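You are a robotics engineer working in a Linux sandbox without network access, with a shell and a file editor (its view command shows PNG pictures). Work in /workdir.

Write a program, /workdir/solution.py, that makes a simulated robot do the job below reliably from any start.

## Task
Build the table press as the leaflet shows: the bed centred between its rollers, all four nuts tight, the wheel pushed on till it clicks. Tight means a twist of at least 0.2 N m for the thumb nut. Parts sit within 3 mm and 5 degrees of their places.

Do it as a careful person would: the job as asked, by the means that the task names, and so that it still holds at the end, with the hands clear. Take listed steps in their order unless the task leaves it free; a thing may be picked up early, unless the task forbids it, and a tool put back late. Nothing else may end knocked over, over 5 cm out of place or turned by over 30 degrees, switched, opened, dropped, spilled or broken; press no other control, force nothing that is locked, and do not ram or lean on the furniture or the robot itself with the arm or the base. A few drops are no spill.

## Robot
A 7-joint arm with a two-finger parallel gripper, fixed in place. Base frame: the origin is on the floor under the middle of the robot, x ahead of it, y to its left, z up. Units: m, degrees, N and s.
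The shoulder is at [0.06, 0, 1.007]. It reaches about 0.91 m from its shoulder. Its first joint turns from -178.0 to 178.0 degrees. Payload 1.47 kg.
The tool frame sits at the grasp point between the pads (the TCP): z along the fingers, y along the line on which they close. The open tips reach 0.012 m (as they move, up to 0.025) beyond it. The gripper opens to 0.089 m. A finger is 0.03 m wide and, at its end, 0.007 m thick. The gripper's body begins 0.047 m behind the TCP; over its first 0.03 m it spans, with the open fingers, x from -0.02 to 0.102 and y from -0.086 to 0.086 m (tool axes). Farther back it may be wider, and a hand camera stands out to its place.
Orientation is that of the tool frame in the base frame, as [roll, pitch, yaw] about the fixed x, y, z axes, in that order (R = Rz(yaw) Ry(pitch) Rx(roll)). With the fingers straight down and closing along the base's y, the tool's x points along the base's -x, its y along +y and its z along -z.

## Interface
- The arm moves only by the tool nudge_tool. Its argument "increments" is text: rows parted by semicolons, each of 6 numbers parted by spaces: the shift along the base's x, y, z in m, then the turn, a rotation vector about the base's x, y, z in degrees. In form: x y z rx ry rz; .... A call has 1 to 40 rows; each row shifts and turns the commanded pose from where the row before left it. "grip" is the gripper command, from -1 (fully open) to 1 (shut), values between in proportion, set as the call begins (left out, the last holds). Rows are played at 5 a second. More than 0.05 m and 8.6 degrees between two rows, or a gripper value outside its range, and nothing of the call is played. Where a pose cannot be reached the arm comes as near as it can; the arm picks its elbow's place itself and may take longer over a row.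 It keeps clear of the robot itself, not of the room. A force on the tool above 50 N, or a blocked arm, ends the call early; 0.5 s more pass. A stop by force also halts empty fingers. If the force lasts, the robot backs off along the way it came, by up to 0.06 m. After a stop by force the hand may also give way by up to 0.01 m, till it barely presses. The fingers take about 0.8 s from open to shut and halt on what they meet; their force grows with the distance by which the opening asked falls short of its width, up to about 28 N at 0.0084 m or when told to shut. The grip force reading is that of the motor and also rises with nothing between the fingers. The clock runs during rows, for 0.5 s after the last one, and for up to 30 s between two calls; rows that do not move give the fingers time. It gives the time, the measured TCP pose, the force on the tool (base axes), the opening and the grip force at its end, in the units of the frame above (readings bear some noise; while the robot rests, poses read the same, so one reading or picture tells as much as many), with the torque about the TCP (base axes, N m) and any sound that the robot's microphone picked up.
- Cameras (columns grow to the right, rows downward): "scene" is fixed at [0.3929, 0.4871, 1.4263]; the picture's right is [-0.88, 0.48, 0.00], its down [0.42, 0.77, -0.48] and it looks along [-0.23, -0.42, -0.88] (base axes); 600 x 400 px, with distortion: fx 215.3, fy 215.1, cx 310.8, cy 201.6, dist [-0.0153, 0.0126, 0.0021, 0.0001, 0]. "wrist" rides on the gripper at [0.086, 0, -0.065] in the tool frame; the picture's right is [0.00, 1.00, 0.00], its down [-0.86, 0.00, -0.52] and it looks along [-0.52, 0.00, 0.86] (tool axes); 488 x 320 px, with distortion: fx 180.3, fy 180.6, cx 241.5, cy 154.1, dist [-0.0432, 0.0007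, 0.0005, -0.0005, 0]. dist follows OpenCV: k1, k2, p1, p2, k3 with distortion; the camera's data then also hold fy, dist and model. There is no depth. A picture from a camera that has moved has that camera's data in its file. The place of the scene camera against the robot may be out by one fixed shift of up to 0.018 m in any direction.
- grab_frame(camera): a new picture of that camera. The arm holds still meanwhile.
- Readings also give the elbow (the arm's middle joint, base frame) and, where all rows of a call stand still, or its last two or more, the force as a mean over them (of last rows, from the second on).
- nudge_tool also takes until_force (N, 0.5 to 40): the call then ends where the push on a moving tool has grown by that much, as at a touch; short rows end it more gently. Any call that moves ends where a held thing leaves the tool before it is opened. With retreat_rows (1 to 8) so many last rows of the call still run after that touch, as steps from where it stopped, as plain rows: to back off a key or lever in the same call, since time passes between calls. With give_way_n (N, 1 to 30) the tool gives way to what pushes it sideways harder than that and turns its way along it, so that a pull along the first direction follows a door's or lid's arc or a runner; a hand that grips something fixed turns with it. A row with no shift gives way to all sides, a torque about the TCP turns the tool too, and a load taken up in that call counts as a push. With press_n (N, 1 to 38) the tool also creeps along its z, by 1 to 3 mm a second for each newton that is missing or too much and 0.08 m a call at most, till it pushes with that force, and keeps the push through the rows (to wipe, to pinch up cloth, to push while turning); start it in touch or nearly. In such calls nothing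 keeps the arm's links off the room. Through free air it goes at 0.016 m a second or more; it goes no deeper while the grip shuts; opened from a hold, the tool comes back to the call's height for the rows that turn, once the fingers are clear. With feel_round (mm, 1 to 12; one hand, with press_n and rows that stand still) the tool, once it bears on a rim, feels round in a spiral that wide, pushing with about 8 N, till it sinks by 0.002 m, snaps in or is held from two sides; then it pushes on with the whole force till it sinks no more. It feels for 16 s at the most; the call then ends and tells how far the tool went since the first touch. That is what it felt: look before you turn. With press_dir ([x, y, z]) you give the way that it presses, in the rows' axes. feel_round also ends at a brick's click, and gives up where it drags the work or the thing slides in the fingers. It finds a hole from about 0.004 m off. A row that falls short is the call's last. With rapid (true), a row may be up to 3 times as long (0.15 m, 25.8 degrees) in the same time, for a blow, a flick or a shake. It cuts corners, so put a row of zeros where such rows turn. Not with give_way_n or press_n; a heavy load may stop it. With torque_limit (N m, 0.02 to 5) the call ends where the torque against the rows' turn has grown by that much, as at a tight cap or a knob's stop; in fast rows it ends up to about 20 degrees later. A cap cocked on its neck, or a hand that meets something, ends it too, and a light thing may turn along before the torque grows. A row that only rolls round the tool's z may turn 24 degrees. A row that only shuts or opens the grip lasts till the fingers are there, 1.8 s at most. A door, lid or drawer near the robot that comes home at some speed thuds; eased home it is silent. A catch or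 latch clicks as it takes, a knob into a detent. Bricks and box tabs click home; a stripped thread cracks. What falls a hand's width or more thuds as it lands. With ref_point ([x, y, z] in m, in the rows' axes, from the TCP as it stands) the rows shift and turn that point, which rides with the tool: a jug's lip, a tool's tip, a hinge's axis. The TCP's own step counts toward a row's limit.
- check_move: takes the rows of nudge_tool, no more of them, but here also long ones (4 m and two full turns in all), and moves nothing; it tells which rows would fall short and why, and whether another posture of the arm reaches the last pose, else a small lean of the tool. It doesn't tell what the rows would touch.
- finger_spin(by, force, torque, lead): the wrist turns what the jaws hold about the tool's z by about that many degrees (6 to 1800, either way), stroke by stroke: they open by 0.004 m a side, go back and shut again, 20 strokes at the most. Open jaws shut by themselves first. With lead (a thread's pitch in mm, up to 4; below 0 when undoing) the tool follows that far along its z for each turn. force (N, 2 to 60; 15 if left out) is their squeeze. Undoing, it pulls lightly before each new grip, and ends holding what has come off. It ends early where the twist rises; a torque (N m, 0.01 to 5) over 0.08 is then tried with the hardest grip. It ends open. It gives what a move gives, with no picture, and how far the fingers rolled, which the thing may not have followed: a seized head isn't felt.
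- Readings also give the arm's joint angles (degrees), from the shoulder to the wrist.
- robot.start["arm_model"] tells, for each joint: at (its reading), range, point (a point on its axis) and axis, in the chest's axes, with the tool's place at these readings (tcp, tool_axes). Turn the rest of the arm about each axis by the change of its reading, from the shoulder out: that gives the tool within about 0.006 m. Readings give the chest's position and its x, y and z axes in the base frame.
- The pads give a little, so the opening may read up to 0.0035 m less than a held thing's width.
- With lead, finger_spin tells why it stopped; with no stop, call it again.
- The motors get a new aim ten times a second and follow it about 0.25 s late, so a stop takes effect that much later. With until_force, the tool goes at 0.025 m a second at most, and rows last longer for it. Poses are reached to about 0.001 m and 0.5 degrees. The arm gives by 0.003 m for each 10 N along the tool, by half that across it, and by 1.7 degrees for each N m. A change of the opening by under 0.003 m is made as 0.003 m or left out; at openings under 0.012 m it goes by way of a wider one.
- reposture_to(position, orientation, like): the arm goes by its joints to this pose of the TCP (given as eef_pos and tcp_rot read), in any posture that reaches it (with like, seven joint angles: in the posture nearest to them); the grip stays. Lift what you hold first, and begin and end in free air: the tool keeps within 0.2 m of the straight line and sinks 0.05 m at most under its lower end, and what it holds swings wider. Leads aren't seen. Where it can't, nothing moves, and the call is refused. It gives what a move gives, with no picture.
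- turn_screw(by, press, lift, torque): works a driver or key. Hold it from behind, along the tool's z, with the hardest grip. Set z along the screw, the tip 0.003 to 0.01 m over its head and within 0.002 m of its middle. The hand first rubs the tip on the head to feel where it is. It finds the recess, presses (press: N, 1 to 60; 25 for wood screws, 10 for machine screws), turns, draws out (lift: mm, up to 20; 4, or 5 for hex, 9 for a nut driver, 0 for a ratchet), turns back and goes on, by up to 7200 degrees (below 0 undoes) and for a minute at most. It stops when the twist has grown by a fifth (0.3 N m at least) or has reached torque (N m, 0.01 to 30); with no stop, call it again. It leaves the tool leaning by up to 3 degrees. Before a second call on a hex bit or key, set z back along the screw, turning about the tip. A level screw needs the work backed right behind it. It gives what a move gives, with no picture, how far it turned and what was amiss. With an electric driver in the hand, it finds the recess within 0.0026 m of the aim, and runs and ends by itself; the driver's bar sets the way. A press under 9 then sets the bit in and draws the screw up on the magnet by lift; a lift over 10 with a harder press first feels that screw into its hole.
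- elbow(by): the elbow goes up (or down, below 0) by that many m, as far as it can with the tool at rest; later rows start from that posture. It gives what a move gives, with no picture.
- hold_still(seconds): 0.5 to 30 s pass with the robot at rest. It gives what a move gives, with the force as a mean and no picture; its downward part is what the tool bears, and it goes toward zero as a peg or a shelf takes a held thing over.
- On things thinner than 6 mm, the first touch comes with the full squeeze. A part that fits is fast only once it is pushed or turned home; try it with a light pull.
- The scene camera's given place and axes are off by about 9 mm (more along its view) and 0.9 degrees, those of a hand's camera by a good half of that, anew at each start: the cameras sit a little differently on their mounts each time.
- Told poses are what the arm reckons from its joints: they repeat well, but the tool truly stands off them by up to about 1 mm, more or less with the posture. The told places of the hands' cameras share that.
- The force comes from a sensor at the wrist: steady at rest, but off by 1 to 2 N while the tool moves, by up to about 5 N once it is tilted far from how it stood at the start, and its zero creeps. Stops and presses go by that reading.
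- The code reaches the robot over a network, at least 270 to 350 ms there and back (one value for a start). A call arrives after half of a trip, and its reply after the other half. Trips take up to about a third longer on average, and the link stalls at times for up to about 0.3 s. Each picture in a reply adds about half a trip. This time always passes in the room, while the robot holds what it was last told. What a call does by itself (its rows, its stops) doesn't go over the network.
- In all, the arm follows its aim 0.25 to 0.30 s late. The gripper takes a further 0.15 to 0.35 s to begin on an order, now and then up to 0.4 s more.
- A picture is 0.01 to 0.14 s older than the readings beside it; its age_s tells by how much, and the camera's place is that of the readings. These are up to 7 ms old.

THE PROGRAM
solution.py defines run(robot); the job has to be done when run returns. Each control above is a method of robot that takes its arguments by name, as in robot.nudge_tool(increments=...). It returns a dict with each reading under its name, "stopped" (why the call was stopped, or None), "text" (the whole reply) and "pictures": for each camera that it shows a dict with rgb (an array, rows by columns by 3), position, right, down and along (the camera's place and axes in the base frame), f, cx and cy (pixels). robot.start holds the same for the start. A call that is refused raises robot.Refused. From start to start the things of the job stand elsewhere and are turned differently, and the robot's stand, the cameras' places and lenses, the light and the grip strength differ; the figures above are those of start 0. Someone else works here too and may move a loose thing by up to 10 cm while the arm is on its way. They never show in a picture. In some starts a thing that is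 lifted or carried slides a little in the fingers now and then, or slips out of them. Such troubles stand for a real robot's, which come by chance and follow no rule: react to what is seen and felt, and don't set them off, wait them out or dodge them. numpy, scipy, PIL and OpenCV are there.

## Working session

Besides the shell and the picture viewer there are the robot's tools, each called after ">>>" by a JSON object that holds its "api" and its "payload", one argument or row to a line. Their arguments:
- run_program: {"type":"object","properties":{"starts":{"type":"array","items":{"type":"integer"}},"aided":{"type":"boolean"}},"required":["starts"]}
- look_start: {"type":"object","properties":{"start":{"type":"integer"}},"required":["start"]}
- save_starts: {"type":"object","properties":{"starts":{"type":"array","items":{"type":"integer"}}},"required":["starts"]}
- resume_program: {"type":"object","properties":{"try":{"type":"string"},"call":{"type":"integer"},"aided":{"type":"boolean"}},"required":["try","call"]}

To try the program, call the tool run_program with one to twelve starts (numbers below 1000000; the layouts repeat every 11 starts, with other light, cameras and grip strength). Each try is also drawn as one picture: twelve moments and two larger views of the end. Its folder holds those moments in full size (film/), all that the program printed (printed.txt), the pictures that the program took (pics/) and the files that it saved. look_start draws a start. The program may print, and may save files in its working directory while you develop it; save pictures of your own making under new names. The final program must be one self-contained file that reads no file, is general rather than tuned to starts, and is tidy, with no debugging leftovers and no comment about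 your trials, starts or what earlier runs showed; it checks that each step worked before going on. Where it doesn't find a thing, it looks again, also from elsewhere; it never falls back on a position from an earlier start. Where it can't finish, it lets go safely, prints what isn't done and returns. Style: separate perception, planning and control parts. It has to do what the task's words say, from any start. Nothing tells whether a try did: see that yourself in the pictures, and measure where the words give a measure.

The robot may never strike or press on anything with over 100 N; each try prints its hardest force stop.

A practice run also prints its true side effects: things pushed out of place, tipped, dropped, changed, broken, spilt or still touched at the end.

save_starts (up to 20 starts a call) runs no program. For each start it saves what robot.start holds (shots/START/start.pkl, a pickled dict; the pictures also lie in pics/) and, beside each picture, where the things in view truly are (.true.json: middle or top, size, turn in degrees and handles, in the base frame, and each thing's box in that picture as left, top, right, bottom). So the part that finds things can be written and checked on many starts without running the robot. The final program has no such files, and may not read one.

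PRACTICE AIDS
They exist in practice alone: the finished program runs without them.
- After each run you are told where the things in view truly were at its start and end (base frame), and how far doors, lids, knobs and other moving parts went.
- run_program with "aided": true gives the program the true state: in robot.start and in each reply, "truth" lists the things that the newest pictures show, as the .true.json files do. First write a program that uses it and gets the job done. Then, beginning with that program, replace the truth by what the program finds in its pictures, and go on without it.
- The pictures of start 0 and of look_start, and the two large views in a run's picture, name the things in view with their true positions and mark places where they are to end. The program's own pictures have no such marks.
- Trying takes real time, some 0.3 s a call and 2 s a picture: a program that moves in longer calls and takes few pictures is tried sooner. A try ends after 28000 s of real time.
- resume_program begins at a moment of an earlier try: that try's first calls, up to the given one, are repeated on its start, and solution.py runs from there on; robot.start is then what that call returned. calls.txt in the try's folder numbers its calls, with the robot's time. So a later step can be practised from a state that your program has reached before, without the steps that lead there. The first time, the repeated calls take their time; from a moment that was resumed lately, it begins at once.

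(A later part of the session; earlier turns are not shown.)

```bash
cd /workdir/dev; cat src/a_geometry.py src/b_parts.py
```

```text
"""Builds the table press of the leaflet with a 7-joint arm and its wrist camera.

Layout of this file:
  1. geometry   - poses, solids and the shapes of the parts and of the hand
  2. perception - pictures in, poses out
  3. planning   - poses in, grasps and paths out
  4. control    - the only code that moves the robot
  5. the job    - the leaflet's steps, each one checked

Lengths are in metres, angles in degrees, poses are 4 x 4 matrices.
"""
import collections
import contextlib
import functools
import itertools
import re
from dataclasses import dataclass, field

import cv2
import numpy as np
from scipy import ndimage
from scipy.spatial.transform import Rotation

# =============================================================================
# 1. Geometry
# =============================================================================

MM = 0.001
X, Y, Z = np.eye(3)


def unit(v):
    v = np.asarray(v, float)
    return v / np.maximum(np.linalg.norm(v, axis=-1, keepdims=True), 1e-12)


def pose(axes=np.eye(3), origin=(0, 0, 0)):
    t = np.eye(4)
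    t[:3, :3], t[:3, 3] = axes, origin
    return t


def shift(*offset):
    return pose(origin=np.ravel(offset))


def turn(axis, degrees, about=(0, 0, 0)):
    axes = cv2.Rodrigues(unit(axis) * np.radians(degrees))[0]
    return pose(axes, about - axes @ np.asarray(about, float))


def inverse(t):
    return np.linalg.inv(t)


def carry(t, points):
    return np.asarray(points) @ t[:3, :3].T + t[:3, 3]


def rotation_vector(axes):
    return Rotation.from_matrix(axes[:3, :3]).as_rotvec()


def twist(step, about=(0, 0, 0)):
    """The motion that shifts by step[:3] and turns by step[3:] (radians) about a point."""
    return shift(step[:3]) @ turn(step[3:], np.degrees(np.linalg.norm(step[3:])), about)


def distance(a, b):
    return float(np.linalg.norm(a[:3, 3] - b[:3, 3]))


def angle(a, b):
    return float(np.degrees(np.linalg.norm(rotation_vector(a[:3, :3].T @ b[:3, :3]))))


def angle_of(u, v):
    return float(np.degrees(np.arccos(np.clip(unit(u) @ unit(v), -1, 1))))


def aligning(u, v, about=(0, 0, 0)):
    """The least turn that takes the direction u to v."""
    axis = np.cross(u, v)
    if np.linalg.norm(axis) < 1e-9:
        axis = np.cross(u, X if abs(unit(u)[0]) < 0.9 else Y)
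    return turn(axis, angle_of(u, v), about)


def blend(a, b, share):
    axes = cv2.Rodrigues(share * rotation_vector(b[:3, :3] @ a[:3, :3].T))[0] @ a[:3, :3]
    return pose(axes, a[:3, 3] + share * (b[:3, 3] - a[:3, 3]))


def straight(start, goal, step, degrees=3):
    """Poses on the straight way from one to another, without the first."""
    count = int(max(distance(start, goal) / step, angle(start, goal) / degrees)) + 1
    return [blend(start, goal, (k + 1) / count) for k in range(count)]


def heading(v):
    return float(np.degrees(np.arctan2(v[1], v[0])))


def batches(rows, size=4000):
    return np.array_split(rows, len(rows) // size + 1)


def wrap(degrees):
    return (degrees + 180) % 360 - 180


BOX, ROD, BALL = range(3)


class Solids:
    """A set of boxes, rods (along their own z) and balls."""

    def __init__(self, kind=(), centre=(), axes=(), half=()):
        self.kind = np.array(kind, int)
        self.centre = np.reshape(centre, (-1, 3))
        self.axes = np.reshape(axes, (-1, 3, 3))
        self.half = np.reshape(half, (-1, 3))

    def __len__(self):
        return len(self.kind)

    def __getitem__(self, which):
        return Solids(self.kind[which], self.centre[which], self.axes[which], self.half[which])

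    def __add__(self, other):
        return joined([self, other])

    def at(self, t):
        return Solids(self.kind, carry(t, self.centre), t[:3, :3] @ self.axes, self.half)

    def at_each(self, poses):
        centres = np.einsum('pij,sj->psi', poses[:, :3, :3], self.centre) + poses[:, None, :3, 3]
        count = len(poses)
        return Solids(np.tile(self.kind, count), centres, poses[:, None, :3, :3] @ self.axes, np.tile(self.half, (count, 1)))

    def boxed(self):
        """The same solids with each thick rod as the four slabs of an octagon."""
        thick = (self.kind == ROD) & (self.half[:, 0] > 9 * MM)
        rods = self[thick]
        return self[~thick] + joined(
            Solids(rods.kind * 0, rods.centre, rods.axes @ turn(Z, a)[:3, :3], rods.half * [1, 0.415, 1])
            for a in (0, 45, 90, 135))

    def grown(self, by):
        return Solids(self.kind, self.centre, self.axes, self.half + by)

    def extent(self, direction):
        """How far the solids reach along a direction."""
        d = direction @ self.axes
        boxes = (np.abs(d) * self.half).sum(1)
        rods = np.hypot(d[:, 0], d[:, 1]) * self.half[:, 0] + np.abs(d[:, 2]) * self.half[:, 2]
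        return float((self.centre @ direction + np.choose(self.kind, [boxes, rods, self.half[:, 0]])).max())

    def cross(self, starts, ends):
        """Which segments (rows) pass through which solids (columns)."""
        ways, centres = ends - starts, self.centre.T
        ahead = ways @ centres - (ways * starts).sum(1)[:, None]
        length = (ways * ways).sum(1)[:, None] + 1e-30
        share = np.clip(ahead / length, 0, 1)
        apart = (starts * starts).sum(1)[:, None] - 2 * starts @ centres + (centres * centres).sum(0)
        crossed = apart - share * (2 * ahead - share * length) < (self.half * self.half).sum(1)
        i, j = np.nonzero(crossed)
        axes, half, kind = self.axes[j], self.half[j].T, self.kind[j]
        o, d = (np.einsum('ni,nij->jn', v, axes) for v in (starts[i] - self.centre[j], ways[i]))
        d = np.where(np.abs(d) < 1e-12, 1e-12, d)
        a, b = (-half - o) / d, (half - o) / d
        enter, leave = np.minimum(a, b).max(0, initial=0), np.maximum(a, b).min(0, initial=1)
        curved = np.array([kind != BOX, kind != BOX, kind == BALL])
        dd, od, oo = ((u * v * curved).sum(0) for u, v in ((d, d), (o, d), (o, o)))
        span = np.sqrt(np.maximum(od ** 2 - dd * (oo - half[0] ** 2), 0))
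        within = np.maximum(enter * dd, -od - span) < np.minimum(leave * dd, -od + span)
        crossed[i, j] = np.where(kind == BOX, enter < leave, within)
        return crossed

    def hide(self, points, eye):
        """Which points can't be seen from the eye."""
        return np.concatenate([self.cross(batch, eye).any(1) for batch in batches(points)])

    def contain(self, points):
        return np.concatenate([self.cross(batch, batch + 1e-7).any(1) for batch in batches(points)])

    def gaps(self, other, enough=0.03):
        """For each solid, the room (up to `enough`) that its box leaves to the other boxes."""
        local = (self.centre @ np.hstack([*other.axes, np.zeros((3, 0))])).reshape(len(self), len(other), 3)
        outside = np.maximum(np.abs(local - np.einsum('bi,bij->bj', other.centre, other.axes)) - other.half, 0)
        near = (np.linalg.norm(self.half, axis=1) + enough) ** 2
        i, j = np.nonzero(np.einsum('abj,abj->ab', outside, outside) < near[:, None])
        r = np.swapaxes(self.axes[i], 1, 2) @ other.axes[j]
        t = np.einsum('nji,nj->ni', self.axes[i], other.centre[j] - self.centre[i])
        q, a, b = np.abs(r), self.half[i], other.half[j]
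        own_faces = np.abs(t) - a - np.einsum('nik,nk->ni', q, b)
        other_faces = np.abs(np.einsum('ni,nik->nk', t, r)) - b - np.einsum('nik,ni->nk', q, a)
        u, v = [1, 2, 0], [2, 0, 1]
        edges = (np.abs(t[:, v, None] * r[:, u] - t[:, u, None] * r[:, v])
                 - a[:, u, None] * q[:, v] - a[:, v, None] * q[:, u]
                 - b[:, None, u] * q[:, :, v] - b[:, None, v] * q[:, :, u])
        sine = np.sqrt(np.maximum(1 - r * r, 0))
        edges = np.where(sine > 0.01, edges / np.maximum(sine, 0.01), -1).reshape(-1, 9)
        room = np.full(len(self), float(enough))
        np.minimum.at(room, i, np.hstack([own_faces, other_faces, edges]).max(1))
        return room


def joined(sets):
    sets = [Solids(), *sets]
    return Solids(*(np.concatenate([getattr(s, name) for s in sets]) for name in ('kind', 'centre', 'axes', 'half')))


def box(x, y, z):
    """A box from three spans in mm; a single number is a width about zero."""
    spans = np.array([(-s / 2, s / 2) if np.isscalar(s) else s for s in (x, y, z)], float) * MM
    return Solids([BOX], spans.mean(1), np.eye(3), np.abs(spans[:, 1] - spans[:, 0]) / 2)


def rod(start, end, diameter):
    """A rod between two points, in mm."""
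    start, end = np.array(start) * MM, np.array(end) * MM
    half = [diameter * MM / 2, diameter * MM / 2, np.linalg.norm(end - start) / 2]
    return Solids([ROD], (start + end) / 2, aligning(Z, end - start)[:3, :3], half)


def ball(centre, diameter):
    return Solids([BALL], np.array(centre) * MM, np.eye(3), [diameter * MM / 2] * 3)


def spread(half, spacing):
    """Evenly spread places from -half to half, without the ends."""
    count = max(1, int(2 * half / spacing + 0.37))
    return ((np.arange(count) + 0.5) / count * 2 - 1) * half


def ring(radius, spacing):
    a = spread(np.pi, min(spacing / radius, 0.5))
    return np.c_[np.cos(a), np.sin(a), 0 * a]


class Shape:
    """Solids with holes, and the lines along which a picture of them shows edges."""

    def __init__(self, solids, holes=(), spacing=2):
        self.solids, self.holes, self.spacing = joined(solids), joined(holes), spacing * MM
        edges = [self._creases(self.solids[[i]]) for i in range(len(self.solids))]
        edges += [self._creases(self.holes[[i]], hollow=True) for i in range(len(self.holes))]
        points, one, other = np.concatenate(edges, axis=1)
        seam = (self.solids.contain(points + (one - other) * 0.1 * MM)
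                | self.solids.contain(points + (other - one) * 0.1 * MM))
        seam &= ~self.holes.grown(0.2 * MM).contain(points)
        self.creases = points[~seam], one[~seam], other[~seam]
        low, high = (s * np.array([self.solids.extent(s * a) for a in (X, Y, Z)]) for s in (-1, 1))
        self.middle, self.radius = (low + high) / 2, np.linalg.norm(high - low) / 2
        self.centroid = np.average(self.solids.centre, axis=0, weights=self.solids.half.prod(1))

    def _creases(self, solid, hollow=False):
        """Points on a solid's sharp edges, with the normals of the two faces that meet there."""
        half, rows = solid.half[0], [np.zeros((3, 0, 3))]
        if solid.kind[0] == BOX:
            for k, s, t in itertools.product(range(3), (-1, 1), (-1, 1)):
                along, one, other = np.roll(np.eye(3), -k, axis=0) * [[1], [s], [t]]
                points = np.outer(spread(half[k], self.spacing), along) + (one + other) * half
                rows.append(np.broadcast_arrays(points, one, other))
        elif solid.kind[0] == ROD:
            out = ring(half[0], self.spacing)
            for end in (Z, -Z):
                rows.append(np.broadcast_arrays((out + end) * half, end, end if hollow else out))
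        creases = np.concatenate(rows, axis=1) @ solid.axes[0].T
        creases[0] += solid.centre[0]
        return creases

    def lines(self, eye):
        """Edge points as seen from an eye: places, directions, which face the eye, which are outline."""
        points, one, other = self.creases
        sight = unit(eye - points)
        a, b = (one * sight).sum(1), (other * sight).sum(1)
        along = np.cross(one, other)
        flat = np.linalg.norm(along, axis=1) < 0.5
        if flat.any():
            nearest = np.linalg.norm(points[flat, None] - self.holes.centre, axis=-1).argmin(1)
            along[flat] = unit(np.cross(one[flat], points[flat] - self.holes.centre[nearest]))
        rows = [(points, along, np.maximum(a, b) > 0.05, (np.minimum(a, b) < 0) | flat)]
        for kind, centre, axes, half in zip(*vars(self.solids).values()):
            if kind == BOX:
                continue
            axis, to_eye = axes[:, 2], eye - centre
            if kind == ROD:
                to_eye = to_eye - axis * (to_eye @ axis)
            lean = min(half[0] / max(np.linalg.norm(to_eye), 1e-9), 1)
            if kind == ROD:
                steps = spread(half[2], self.spacing)
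                sides = np.outer(np.repeat([1, -1], len(steps)), unit(np.cross(axis, to_eye)))
                middle, along = centre + np.outer(np.tile(steps, 2), axis), np.broadcast_to(axis, sides.shape)
            else:
                sides = ring(half[0], self.spacing) @ aligning(Z, to_eye)[:3, :3].T
                middle, along = centre, unit(np.cross(to_eye, sides))
            points = middle + half[0] * (lean * unit(to_eye) + np.sqrt(1 - lean ** 2) * sides)
            rows.append((points, along, np.full(len(points), lean < 1), np.ones(len(points), bool)))
        return tuple(np.concatenate(column) for column in zip(*rows))

    def seen_lines(self, eye):
        points, along, facing, outline = self.lines(eye)
        seen = np.flatnonzero(facing)
        lifted = points[seen] + unit(eye - points[seen]) * 0.3 * MM
        seen = seen[~self.solids.grown(-0.1 * MM).hide(lifted, eye)]
        return points[seen], along[seen], outline[seen], seen


# ---- the parts, as measured (mm) ----

BENCH_HEIGHT = 0.740
BOARD_HEIGHT = 0.748
BENCH = box(4000, 4000, (-200, 0)).at(shift(0, 0, BENCH_HEIGHT))
SIDES = (1, -1)
STUDS = [(66 * sx, 42 * sy) for sx in SIDES for sy in SIDES]
ONE_WAY = (pose(),)
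HALF_TURN = (pose(), turn(Z, 180))
QUARTER_TURNS = tuple(turn(Z, a) for a in range(0, 360, 90))


@dataclass(eq=False)
class Part:
    """A kind of part."""
    name: str
    shape: Shape
    swatches: dict                  # its colours, the chief one first, and where it shows them
    alike: tuple = HALF_TURN        # turns that leave it as it was
    ups: tuple = (Z,)               # its own directions that point up when it lies still
    round_about: object = None      # an axis about which its turn doesn't matter
    holds: list = field(default_factory=list)
    weight: float = 0.1             # kg, roughly
    usual_ups: int = 1              # how many of the ups need no fall to come about
    heights: tuple = (BENCH_HEIGHT, BOARD_HEIGHT)   # at which its underside may lie

    @property
    def colour(self):
        return next(iter(self.swatches))


@dataclass(eq=False)
class Hold:
    """Where the pads can close on a part: along `axis`, on a patch of faces `width` apart."""
    axis: np.ndarray
    width: float
    patch: Solids
    cost: float = 0.0
    exact: bool = True              # or else the part may swivel as the pads close


def _base():
    plate = box(168.6, 149.2, (1, 14.8))
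    label = box(70, (-69.5, -57), (14.7, 16.2))
    studs = [rod((x, y, 14), (x, y, 129), 7.6) for x, y in STUDS]
    swatches = {'grey': box(168, 149, (14, 16)), 'label': label}
    return Part('base', Shape([plate, label, *studs], spacing=3), swatches, ONE_WAY, heights=(BENCH_HEIGHT,))


def _frame():
    cheeks = [box(16, (7.5 * s, 53.8 * s), (0, 89.6)) for s in SIDES]
    ledges = [box((7.5, 18.7), (21 * s, 53 * s), (28, 37.6)) for s in SIDES]
    holes = [rod((0, 42 * s, 0), (0, 42 * s, 89.6), 9) for s in SIDES]
    holds = [Hold(X, 16 * MM, joined(cheeks))]
    holds += [Hold(Y, 46.5 * MM, box(16, (7.5 * s, 54 * s), (45, 90)), 2) for s in SIDES]
    return Part('side frame', Shape([*cheeks, box(16, 15.1, (0, 14.4)), *ledges], holes, 2.5),
                {'green': joined(cheeks)}, ONE_WAY, ups=(Z, X, -X, Y, -Y), holds=holds, weight=0.5)


def _roller(name, colour, right_end, alike):
    body = rod((-50.2, 0, 0), (50.2, 0, 0), 31.9)
    solids = [body, rod((-56, 0, 0), (56, 0, 0), 20.7), rod((-77, 0, 0), (right_end, 0, 0), 13.8)]
    swatches = {colour: body, 'steel': rod((80, 0, 0), (96, 0, 0), 13)} if right_end > 80 else {colour: body}
    return Part(name, Shape(solids), swatches, alike, round_about=X, holds=[Hold(Y, 32 * MM, box(34, 32, 2))], weight=0.7)


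def _bed():
    plate = box(111.7, 189.5, (0, 5.7))
    handles = [box(42.6, (82.9 * s, 93.6 * s), (5, 23.2)) for s in SIDES]
    holds = [Hold(Y, 12 * MM, box(44, (82.3 * s, 94.3 * s), (6, 24))) for s in SIDES]
    return Part('bed', Shape([plate, *handles], spacing=3), {'brown': box(111, 180, (4, 5.7))}, holds=holds, weight=0.3,
                heights=(BENCH_HEIGHT, BOARD_HEIGHT, BOARD_HEIGHT + 12 * MM))


def _block():
    solids = [box(16.5, 13.7, (0, 21.6))] + [box((8.5 * s, 11.3 * s), 21.6, (5.2, 21.6)) for s in SIDES]
    holds = [Hold(X, 23 * MM, box(23, 22, (5, 22))), Hold(Y, 22 * MM, box(23, 22, (5, 22)))]
    for yaw in (15, 30, 45, 60, 75, -15, -30, -45, -60, -75):
        axis = turn(Z, yaw)[:3, 0]
        holds.append(Hold(axis, np.abs(axis) @ [23, 22, 0] * MM, box(3, 3, (5, 22)), 2, exact=False))
    return Part('bearing block', Shape(solids, spacing=1.2), {'brass': joined(solids)}, ups=(Z, Y, X, -Z), holds=holds,
                usual_ups=4)


def _bar():
    body = box(16, 108, (0, 9.8))
    solids = [body, rod((0, 0, 9), (0, 0, 18), 5.9), rod((0, 0, 17.1), (0, 0, 25), 14.8)]
    holes = [rod((0, 42 * s, 0), (0, 42 * s, 9.8), 9.1) for s in SIDES]
    holds = [Hold(X, 16 * MM, box(16, 108, (0, 10))), Hold(Y, 15 * MM, box(3, 15, (17, 26)), 2),
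             Hold(Z, 26 * MM, box(11, 11, (0, 26)), exact=False)]
    return Part('bridge bar', Shape(solids, holes, 1.5), {'black': body}, ups=(Z, X), holds=holds, usual_ups=2)


def _nut():
    body = rod((0, 0, 4.5), (0, 0, 14.6), 26.4)
    shape = Shape([body, rod((0, 0, 0), (0, 0, 5), 16)], [rod((0, 0, 0), (0, 0, 14.6), 8.1)], 1.2)
    return Part('thumb nut', shape, {'brass': body}, ONE_WAY, (Z, -Z, X), Z, [Hold(Y, 26.3 * MM, box(7, 26, (4.5, 14.6)))])


def _wheel():
    hub = rod((0, 0, 0), (0, 0, 33), 27.7)
    ends = [(34 * sx, 34 * sy, 8) for sx in SIDES for sy in SIDES]
    knobs = [ball(end, 15) for end in ends]
    solids = [hub, *knobs] + [rod((0, 0, 8), end, 6.8) for end in ends]
    holds = [Hold(axis, 28 * MM, box(*(4 + 24 * axis[:2]), (2, 33))) for axis in (X, Y)]
    return Part('star wheel', Shape(solids, spacing=1.5), {'red': hub, 'black': joined(knobs)}, QUARTER_TURNS, (Z, -Z),
                holds=holds, weight=0.2)


def _leaflet():
    sheet, margin = (box(420, 2, (0, top)).at(turn(X, -29)) for top in (303, 30))
    return Part('leaflet', Shape([sheet], spacing=8), {'white': margin}, ONE_WAY, heights=(BENCH_HEIGHT,))


BASE, FRAME, BED, BLOCK, BAR, NUT, WHEEL = _base(), _frame(), _bed(), _block(), _bar(), _nut(), _wheel()
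BARE_ROLLER = _roller('bare roller', 'steel', 77, HALF_TURN)
FELTED_ROLLER = _roller('felted roller', 'felt', 97.2, ONE_WAY)
BOARD = Part('board', Shape([box(270, 310, (0, 8))], spacing=8), {'wood': box(270, 310, (7, 8))}, heights=(BENCH_HEIGHT,))
LEAFLET = _leaflet()

# What belongs on the bench, and how many; those that are easiest to tell come first.
KIT = [((LEAFLET,), 1), ((BASE,), 1), ((BOARD,), 2), ((BED,), 1), ((FRAME,), 2), ((WHEEL,), 1), ((FELTED_ROLLER,), 1),
       ((BARE_ROLLER,), 1), ((BAR,), 2), ((NUT, BLOCK), 6)]


def look_alikes(part):
    return next(parts for parts, _ in KIT if part in parts)


# ---- the leaflet's steps, in the base's frame (mm) ----

@dataclass(eq=False)
class Seat:
    """Where a part belongs. It comes in against `way`, and passes each rim at some height above the seat."""
    part: Part
    place: np.ndarray
    rims: dict                  # height: the directions in which the part may miss the gap there
    carriers: tuple = ()        # the seats of the parts that carry it, if not the base
    way: np.ndarray = field(default_factory=Z.copy)

    @property
    def entry(self):
        return max(self.rims) * MM


def _seats():
    def at(*place):
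        return shift(np.array(place) * MM)

    frames = tuple(Seat(FRAME, at(66 * s, 0, 16) @ turn(Z, 90 + 90 * s), {113: (X, Y)}) for s in (-1, 1))
    felted = Seat(FELTED_ROLLER, at(0, 0, 76), {40: (X,), 34: (Y,)}, frames)
    return [*frames,
            Seat(BARE_ROLLER, at(0, 0, 38), {78: (X,), 72: (Y,)}, frames),
            Seat(BED, at(0, 0, 54), {75: (X,), 52: (X,)}, frames),
            felted,
            *(Seat(BLOCK, at(66 * s, 0, 83), {23: (Y,), 17.8: (X,)}, (frame,)) for s, frame in zip((-1, 1), frames)),
            *(Seat(BAR, at(66 * s, 0, 106), {23: (X, Y)}) for s in (-1, 1)),
            *(Seat(NUT, at(x, y, 116), {13: (X, Y)}) for x, y in STUDS),
            Seat(WHEEL, at(80, 0, 76) @ turn(Y, 90), {18: (Y, Z)}, (felted,), X)]


SEATS = _seats()
BED_SEAT = next(seat for seat in SEATS if seat.part is BED)


# ---- the hand, in the tool's frame (mm) ----

WIDEST = 0.0889
PADS = 0.015 * Z        # about where the fingertips hold things


def tip_reach(opening):
    """How far the fingertips reach beyond the grasp point; the fingers swing on links."""
    return np.sqrt(0.055 ** 2 - (opening / 2 - 0.009) ** 2) - 0.0299


def fingers(opening):
    tip, inner = tip_reach(opening) / MM, opening / 2 / MM
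    knee = 53 - 9 * (opening / WIDEST) ** 2
    steps = [(30, 0, 7, -14, 0), (30, 0, 10, -39, -14), (36, 4, 20, -75, -39),
             (20, 20, 32, -75, -48), (20, 30, knee - 9, -110, -55), (20, 30, knee, -100, -62)]
    return joined(box(wide, (s * (inner + a), s * (inner + b)), (tip + top, tip + end))
                  for wide, a, b, top, end in steps for s in SIDES)


@functools.lru_cache(None)
def hand(opening):
    """The fingers, the links, the body, the camera on its stalk and the wrist."""
    return joined([fingers(opening), box(42, 104, (-77, -47)), box(66, 104, (-110, -77)), box(78, 108, (-180, -110)),
                   box((-60, -30), 40, (-122, -76)), box((70, 112), 30, (-108, -58)), box((35, 85), 10, (-135, -85)),
                   box(84, 84, (-290, -180))])


@functools.lru_cache(None)
def hand_in_view(opening):
    return (fingers(opening) + box(40, 104, (-100, -47))).grown(1.2 * MM)
```

```bash
cd /workdir/dev; cat src/e_measure.py src/d_fit.py
```

```text
def take_stock(room, views):
    """Adds to the room whatever of the kit it lacks and the views show. Tells whether it is all there."""
    for parts, count in KIT:
        lacking = count - len(room.all(*parts))
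        if lacking > 0:
            found = find(parts, lacking, views, np.zeros(2), FARTHEST, room)
            room.things += found
            if found and parts == (BASE,):
                calibrate(found[0], views, Solids())
    for thing in room.all(LEAFLET, BOARD):
        anchor(thing, views, room.solids(thing, BOARD))
    tell_apart(room)
    return all(len(room.all(*parts)) >= count for parts, count in KIT)


def clutter(room, views):
    """Whatever else takes up much room on the bench, as a row of boxes."""
    places, known = at_height(room.cells, 0), room.solids()
    seen, bench = (colour_map(views, colour, places, known.grown(3 * MM), 1) for colour in ('any', 'bench'))
    covered = (seen > 0.6) & (bench < 0.08) & (room.inland.ravel() > 0) & ~known.grown(0.02).contain(places)
    patches = cv2.morphologyEx(covered.reshape(room.bare.shape).astype(np.uint8), cv2.MORPH_OPEN, np.ones((13, 13)))
    boxes = []
    for row in range(0, len(patches), 8):
        count, labels = cv2.connectedComponents(patches[row:row + 8])
        for cells in (room.cells[row:row + 8][labels == label] / MM for label in range(1, count)):
            boxes.append(box(*zip(cells.min(0) - 4, cells.max(0) + 4), (0, 70)))
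    return joined(boxes).at(shift(BENCH_HEIGHT * Z))


def tell_apart(room):
    """From afar a block passes for a nut: of too many of one kind, the least convincing are of the other."""
    for part, other in ((NUT, BLOCK), (BLOCK, NUT)):
        wanted = sum(seat.part is part for seat in SEATS)
        for thing in sorted(room.all(part), key=lambda thing: -thing.score)[wanted:]:
            thing.part, thing.pose, thing.score = other, shift(thing.middle - other.shape.middle), 0


# ---- measuring from close by ----

FAINTLY, SEEN, CLEARLY = 0.3, 0.42, 0.48        # shares of an outline that count as having seen a thing
ON_SEAT = (2.7 * MM, 3.2 * MM, 5)               # how far a part may seem off its seat: sideways, in height and in degrees


def on_bench(where):
    return pose(turn(Z, heading(where[:3, 0]))[:3, :3], [*where[:2, 3], BENCH_HEIGHT])


def calibrate(base, views, screen):
    """Finds the camera's true place on the hand together with the base's on the bench."""
    body = Body(BASE.shape, on_bench(base.pose), (10, 10, 0.5, 0.3, 0.3, 5))
    fit([body], views, screen, (6, 4, 3, 2.5), calibrate=True)
    base.pose = body.pose
    return body.support


def anchor(thing, views, screen):
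    """Fits a thing that can only stand upright on the bench."""
    thing.pose = fit([Body(thing.part.shape, on_bench(thing.pose), (20, 20, 0.5, 0.1, 0.1, 5))], views, screen, (10, 7, 4, 2.5))[0].pose


def at_rest(part, where):
    """The pose exactly level and on the bench or a board, if it is nearly so; or else None."""
    middle = carry(where, part.shape.middle)
    axis = where[:3, np.abs(where[2, :3]).argmax()]
    if part.round_about is X:
        level = aligning(where[:3, 0], where[:3, 0] * [1, 1, 0], middle) @ where
    else:
        level = aligning(axis * np.sign(axis[2]), Z, middle) @ where
    underside = -part.shape.solids.at(level).extent(-Z)
    drop = min((underside - height for height in part.heights), key=abs)
    if np.radians(angle(level, where)) * part.shape.radius < 1.4 * MM and abs(drop) < 2 * MM:
        return shift(-drop * Z) @ level
    return None


def measure(part, guess, views, screen):
    """A loose part, fitted to close views from a guess at its pose."""
    body, = fit([Body(part.shape, guess, (6, 6, 6, 12, 12, 12))], views, screen, (7, 4, 2.5))
    level = at_rest(part, body.pose)
    if level is not None:
        body, = fit([Body(part.shape, level, (3, 3, 0.6, 0.3, 0.3, 5))], views, screen, (2.5, 2.5))
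    return Thing(part, body.pose, body.support * np.sqrt(colour_share(part, body.pose, views, screen)))


def sightings(part, views, spot, radius, room):
    """Things that might be a part that has been moved or has fallen, within a radius of a spot; the likeliest first."""
    things, screen = find(look_alikes(part), 2, views, spot, radius, room, any_way_up=True), room.solids(BOARD)
    near = views_of(spot + 0.05 * Z, views, Solids(), 7)
    for guess in search_tumbled(part, near, spot, min(radius, 0.22), screen, 10):
        things.append(measure(part, guess, near, screen))
    return sorted((thing for thing in things if thing.score > 0.15 and not room.holds_twin(thing)), key=lambda thing: -thing.score)


def recognise(thing, views, room, fallen=False):
    """Settles what a thing is and how it lies, if close views show it about where it was thought to be."""
    screen, solid, radius = room.solids(thing, BOARD), BENCH + room.solids(thing).boxed(), thing.part.shape.radius
    found = []

    def weigh(part, guesses, odds=1.0):
        for guess in guesses:
            seen = measure(part, guess, views, screen)
            seen.score *= not room.holds_twin(seen, thing)
            sunk = seen.solids.boxed().gaps(solid).min() < -4 * MM
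            found.append((seen.score * odds * (0.7 if sunk else 1), seen))
        return max(found, key=lambda pair: pair[0])[1]

    best = weigh(thing.part, [thing.pose])
    for part in look_alikes(thing.part):
        ups = part.ups if fallen else part.ups[:part.usual_ups]
        best = weigh(part, search(part, views, thing.middle, max(0.008, 0.3 * radius), screen, ups, len(ups) + 1))
    if fallen or best.score < CLEARLY:
        for part in look_alikes(thing.part):
            tumbled = search_tumbled(part, views, thing.middle, 0.01 + 0.6 * radius, screen, 6)
            if tumbled:
                weigh(part, tumbled, 0.85)
                best = weigh(part, search_level(part, views, carry(tumbled[0], part.shape.middle), screen), 0.95)
    if best.score > FAINTLY:
        thing.part, thing.pose, thing.score = best.part, best.pose, 1 + best.score
    return best.score > FAINTLY


def still_there(thing, view, room):
    """The thing's pose as one more view shows it, or None if it has gone from there."""
    body, = fit([Body(thing.part.shape, thing.pose, (0.5, 0.5, 0.5, 0.3, 0.3, 0.5))], [view], room.solids(thing, BOARD), (3, 2.5))
    return body.pose if body.support > min(SEEN, 0.7 * (thing.score - 1)) or body.count < 15 else None


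def measure_held(part, expected, view, screen):
    """A part's pose in the tool's frame, where it was or else where it has clearly slid to."""
    swivel = part.shape.radius / 0.025          # the long ones turn in the fingers more readily

    def fitted(guess, play):
        return fit([Body(part.shape, guess, (play, 0.3, play, 0.6, play * swivel, 0.6), True)], [view], screen, (5, 3, 2.5))[0]

    slides = np.array([(x, 0, z) for x in range(-10, 11, 2) for z in range(-6, 19, 2)]) * MM
    guesses = []
    for turned in np.arange(-6, 7) * swivel:
        guess = turn(Y, turned, PADS) @ expected
        scores = outline_scores(part.shape, view.tool @ guess, slides @ view.tool[:3, :3].T, [view], screen, 1.2 * MM, True)
        guesses.append((scores.max() - abs(turned) / 200, shift(slides[scores.argmax()]) @ guess))
    kept = fitted(expected, 0.45)
    slid = max((fitted(guess, 1.5) for _, guess in sorted(guesses, key=lambda item: -item[0])[:3]), key=lambda body: body.support)
    return slid if slid.support > kept.support + 0.14 else kept


class Press:
    """The base and the parts that have been put on it."""

    def __init__(self, base):
        self.base, self.fitted = base, {}

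    @property
    def things(self):
        return [self.base, *self.fitted.values()]

    def way(self, seat):
        return self.base.pose[:3, :3] @ seat.way

    def target(self, seat):
        """Where a seat is, going by what carries it."""
        bases = [nearest_alike(carrier.part, self.fitted[carrier].pose, self.base.pose @ carrier.place) @ inverse(carrier.place)
                 for carrier in seat.carriers] or [self.base.pose]
        return blend(bases[0], bases[-1], 0.5) @ seat.place

    def bed_place(self):
        return nearest_alike(BED, self.base.pose @ BED_SEAT.place, self.fitted[BED_SEAT].pose)

    def bears(self, thing):
        return bool((np.abs(carry(inverse(self.base.pose), thing.middle)[:2]) < [0.1, 0.075]).all())

    def shape(self):
        placed = [(thing.part.shape, inverse(self.base.pose) @ thing.pose) for thing in self.things]
        return Shape([shape.solids.at(t) for shape, t in placed], [shape.holes.at(t) for shape, t in placed], 2.5)

    def move_to(self, where):
        motion = where @ inverse(self.base.pose)
        for thing in self.things:
            thing.pose = motion @ thing.pose

    def follow(self, views, room):
        """Fits the press as a whole to views. Tells whether they show it about where it was."""
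        body = Body(self.shape(), on_bench(self.base.pose), (4, 4, 0.7, 0.2, 0.2, 2))
        fit([body], views, room.solids(*self.things, BOARD))
        if body.support > SEEN:
            self.move_to(body.pose)
        return body.support > SEEN

    def find_again(self, views, room):
        """Searches views for the press after it has been moved. Tells whether it is found."""
        whole = Part('press', self.shape(), BASE.swatches, ONE_WAY, heights=BASE.heights)
        found = best_match(whole, views, self.base.middle, 0.12, room.solids(*self.things, BOARD))
        if found.score > 0.2:
            self.move_to(on_bench(found.pose))
        return found.score > 0.2

    def sound(self, seat, views, room):
        """Finds how far along its way in the part on a seat has got. Tells how well the views show it."""
        thing, way = self.fitted[seat], self.way(seat)
        home = shift(-self.height(seat) * way) @ thing.pose
        offsets = np.outer(np.arange(-2 * MM, seat.entry + 3 * MM, MM), way)
        scores = outline_scores(seat.part.shape, home, offsets, views, room.solids(thing, BOARD), 1.2 * MM)
        found = []
        for guess in (thing.pose, shift(offsets[scores.argmax()]) @ home):
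            thing.pose = guess
            found.append((self.refine(seat, views, room, 2), thing.pose))
        support, thing.pose = found[found[1][0] > found[0][0] + 0.05]
        return support

    def refine(self, seat, views, room, play):
        """Fits the part on a seat by itself, within a play (mm) of where it was. Tells how well the views show it."""
        thing = self.fitted[seat]
        swivel = np.degrees(play * MM / thing.part.shape.radius)
        body = Body(thing.part.shape, thing.pose, (play, play, play, swivel, swivel, swivel))
        fit([body], views, room.solids(thing, BOARD), (2.5 + play, 2.5))
        thing.pose = body.pose
        return body.support

    def height(self, seat):
        return (self.fitted[seat].pose[:3, 3] - self.target(seat)[:3, 3]) @ self.way(seat)

    def misfit(self, seat):
        """How far the part on a seat is from where the leaflet has it: sideways and in height (m), and in degrees."""
        thing, wanted = self.fitted[seat], self.base.pose @ seat.place
        off = thing.middle - carry(wanted, seat.part.shape.middle)
        turned = angle_of(thing.pose[:3, 2], wanted[:3, 2]) if seat.part is WHEEL else mismatch(seat.part, thing.pose, wanted)[1]
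        return float(np.linalg.norm(off[:2])), float(abs(off[2])), turned

    def is_home(self, seat):
        return not np.greater(self.misfit(seat), ON_SEAT).any()


# ---- fitting shapes to edges ----

@dataclass(eq=False)
class Body:
    """A shape being fitted. Its pose is in the room, or in the tool's frame while it is held."""
    shape: Shape
    pose: np.ndarray
    play: tuple = (10, 10, 10, 20, 20, 20)      # how far it may be off: mm and degrees, in those same axes
    held: bool = False
    support: float = 0.0                        # the share of its outline that the pictures show
    count: int = 0                              # of so many outline points in view

    def __post_init__(self):
        self.expected = self.pose.copy()

    def pose_in(self, view):
        return view.tool @ self.pose if self.held else self.pose

    def pull(self):
        """Normal equations that hold it near the expected pose; what is held swivels about the fingertips."""
        pivot = carry(inverse(self.expected), PADS) if self.held else self.shape.middle
        return pull_towards(self.pose, self.expected, self.play, self.shape.middle, pivot, self.expected[:3, :3])


def visible_lines(shape, where, view, screen, margin):
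    """A shape's edge points that a view shows: places, pixels, normals in the picture, outline flags."""
    points, along, outline, _ = shape.seen_lines(carry(inverse(where), view.eye))
    points, along = carry(where, points), along @ where[:3, :3].T
    pixels = view.project(points)
    keep = np.flatnonzero(view.inside(pixels, margin))
    lifted = points[keep] + unit(view.eye - points[keep]) * 0.8 * MM
    keep = keep[~(screen + view.hand).hide(lifted, view.eye)]
    slope = view.project(points[keep] + along[keep] * 1e-5) - pixels[keep]
    return points[keep], pixels[keep], unit(slope)[:, ::-1] * [1, -1], outline[keep]


def pixel_gradient(view, points):
    """How the pixels of points change with their places: n x 2 x 3."""
    moved = view.project(points[:, None] + np.vstack([np.zeros(3), np.eye(3) * 1e-6]))
    return np.swapaxes(moved[:, 1:] - moved[:, :1], 1, 2) / 1e-6


class EdgeMatch:
    """Edge points of one body in one view, each with the picture's edges that lie near it."""

    def __init__(self, body, view, screen, reach):
        self.body, self.view, where = body, view, body.pose_in(view)
        points, self.pixels, self.normals, self.outline = visible_lines(body.shape, where, view, screen, reach + 2)
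        self.local = carry(inverse(where), points)
        self.offsets, strengths = edges_across(view, self.pixels, self.normals, reach)
        self.trust = np.clip((strengths - 0.012) / 0.04, 0, 1) * (0.7 + 0.3 * np.minimum(strengths / 0.15, 1))

    def misses(self, tolerance):
        """For each point, how far the likeliest edge is off (pixels) and how much that counts."""
        points = carry(self.body.pose_in(self.view), self.local)
        moved = ((self.view.project(points) - self.pixels) * self.normals).sum(1)
        miss = self.offsets - moved[:, None]
        weight = self.trust / (1 + (miss / tolerance) ** 2) ** 2
        rows, best = np.arange(len(miss)), weight.argmax(1)
        return points, miss[rows, best], weight[rows, best]

    def equations(self, tolerance):
        """Normal equations over the body's motion and the mount's, each in its own axes."""
        points, miss, weight = self.misses(tolerance)
        weight = weight * np.where(self.outline, 1, 0.5) / max(1.0, tolerance / 2) ** 2
        gradient = np.einsum('ni,nij->nj', self.normals, pixel_gradient(self.view, points))
        where, camera = self.body.pose_in(self.view), self.view.camera
        lever = points - carry(where, self.body.shape.middle)
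        rows = np.c_[gradient @ where[:3, :3], np.cross(lever, gradient) @ where[:3, :3],
                     -gradient @ camera[:3, :3], -np.cross(points - camera[:3, 3], gradient) @ camera[:3, :3],
                     gradient, miss]
        full = rows.T @ (rows * weight[:, None])
        sight = carry(where, self.body.shape.middle) - camera[:3, 3]
        size_error = 0.3 * np.linalg.norm(sight) / (self.view.focal[0] * self.body.shape.radius)
        doubt = np.eye(3) * (0.02 * MM if self.body.held else 0.25 * MM) ** 2 + np.outer(sight, sight) * size_error ** 2
        own = slice(12, 15)         # each view has an error of its own, from the arm and from blur
        full -= full[:, own] @ np.linalg.solve(full[own, own] + np.linalg.inv(doubt), full[own])
        return full[:12, :12], full[:12, -1]


def pull_towards(current, expected, play, middle=np.zeros(3), pivot=np.zeros(3), axes=np.eye(3)):
    """Normal equations, over a motion about the middle, for a play that is given at a pivot and in other axes."""
    back = inverse(current) @ expected
    effect = np.block([[axes, -axes @ np.cross(np.eye(3), pivot - middle)], [np.zeros((3, 3)), axes]])
    weight = effect.T @ np.diag(1 / np.r_[np.array(play[:3]) * MM, np.radians(play[3:])] ** 2) @ effect
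    return weight, weight @ np.r_[carry(back, middle) - middle, rotation_vector(back)]


def fit(bodies, views, screen=Solids(), reaches=(6, 4, 2.5), calibrate=False):
    """Moves the bodies, and the camera on its mount if asked, till their edges meet the pictures'."""
    mount, size = views[0].mount, 6 * len(bodies) + 6
    for reach in reaches:
        matches = []
        for (k, body), view in itertools.product(enumerate(bodies), views):
            others = joined(other.shape.solids.at(other.pose_in(view)) for other in bodies if other is not body)
            matches.append((k, EdgeMatch(body, view, screen + others + (Solids() if body.held else view.load), reach)))
        for tolerance in reach * np.array([0.7, 0.55, 0.4, 0.33]):
            lhs, rhs = np.zeros((size, size)), np.zeros(size)
            for k, match in matches:
                index = np.r_[6 * k:6 * k + 6, size - 6:size]
                a, b = match.equations(tolerance)
                lhs[np.ix_(index, index)] += a
                rhs[index] += b
            pulls = [body.pull() for body in bodies] + [pull_towards(mount.place, mount.told, (4, 4, 4, 1, 1, 1))]
            for k, (a, b) in enumerate(pulls):
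                lhs[6 * k:6 * k + 6, 6 * k:6 * k + 6] += a
                rhs[6 * k:6 * k + 6] += b
            free = size if calibrate else size - 6
            steps = np.linalg.solve(lhs[:free, :free], rhs[:free]).reshape(-1, 6)
            for body, step in zip(bodies, steps):
                body.pose = body.pose @ twist(step, body.shape.middle)
            if calibrate:
                mount.place = mount.place @ twist(steps[-1])
    for body in bodies:
        hits = np.concatenate([m.misses(1.6)[2][m.outline] for _, m in matches if m.body is body])
        body.count, body.support = len(hits), float(hits.sum() / (len(hits) + 8))
    return bodies


# ---- searching for a part's pose ----

def lying_poses(part, ups=None):
    """Every way in which a part can lie, with its middle over the origin and its underside at height zero."""
    poses = []
    for up in ups or part.ups:
        lying = aligning(up, Z) @ shift(-part.shape.middle)
        lying = shift(0, 0, part.shape.solids.at(lying).extent(-Z)) @ lying
        period = 360 // sum(angle_of(t[:3, :3] @ up, up) < 1 for t in part.alike)
        if part.round_about is not None and abs(part.round_about @ up) > 0.9:
            period = 1
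        poses += [turn(Z, yaw) @ lying for yaw in np.arange(0, period, 7.5)]
    return poses


def outline_scores(shape, where, offsets, views, screen, tolerance, held=False):
    """How well edges in the views run along the shape's outline, for each of many shifts of one pose."""
    total, weight = np.zeros(len(offsets)), 15.0
    for view in views:
        points, pixels, normals, outline = visible_lines(shape, where, view, screen if held else screen + view.load, 2)
        keep = np.flatnonzero(outline)
        keep = keep[::len(keep) // 90 + 1]
        if len(keep):
            blur = tolerance * view.focal[0] / np.linalg.norm(points.mean(0) - view.eye)
            places = pixels[keep] + np.einsum('nij,oj->oni', pixel_gradient(view, points[keep]), offsets)
            nx, ny = normals[keep].T
            total += (sample(view.edge_field(blur), places) * np.c_[nx * nx - ny * ny, 2 * nx * ny]).sum((1, 2))
            weight += len(keep)
    return total / weight


def fineness(part):
    """How far an edge may be off and still count in a search."""
    return max(0.055 * part.shape.radius, 1.2 * MM)


def best_outlined(part, poses, offsets, views, screen, keep):
    """Those few of some poses, each shifted by the best of some offsets, that the views' edges speak for most."""
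    scores = [outline_scores(part.shape, where, offsets, views, screen, fineness(part)) for where in poses]
    order = sorted(range(len(poses)), key=lambda k: -scores[k].max())
    return distinct(part, (shift(offsets[scores[k].argmax()]) @ poses[k] for k in order), keep, 20)


def search(part, views, spot, window, screen, ups, keep):
    """The likeliest poses of a part that lies level on the bench or a board, within `window` of a spot."""
    steps = spread(window + fineness(part), max(1.2 * fineness(part), window / 12))
    offsets = np.array([(x, y, h - part.heights[0]) for x in steps for y in steps for h in part.heights])
    poses = [shift(spot[0], spot[1], part.heights[0]) @ lying for lying in lying_poses(part, ups)]
    return best_outlined(part, poses, offsets, views, screen, keep)


def distinct(part, poses, count, degrees):
    """The first few poses that differ from each other by some angle, or by a shift of the same size."""
    arms = part.shape.radius * (np.eye(3) if part.round_about is None else part.round_about[None])
    marks, kept, taken = part.shape.middle + np.vstack([arms, -arms]), [], np.zeros((0, 2 * len(arms), 3))
    for where in poses:
        if (np.linalg.norm(taken - carry(where, marks), axis=-1).max(1) > np.radians(degrees) * part.shape.radius).all():
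            kept.append(where)
            taken = np.concatenate([taken, [carry(where @ t, marks) for t in part.alike]])
        if len(kept) == count:
            break
    return kept


def nearest_alike(part, where, wanted):
    """The same placing of a part, described by the pose that is nearest to the wanted one."""
    options = [where @ t for t in part.alike]
    if part.round_about is not None:
        options = [pose((aligning(wanted[:3, :3] @ part.round_about, t[:3, :3] @ part.round_about) @ wanted)[:3, :3], t[:3, 3])
                   for t in options]
    return min(options, key=lambda t: angle(t, wanted))


def mismatch(part, where, wanted):
    """How far (m, degrees) a part is from a pose."""
    where = nearest_alike(part, where, wanted)
    return float(np.linalg.norm(carry(where, part.shape.middle) - carry(wanted, part.shape.middle))), angle(where, wanted)
```

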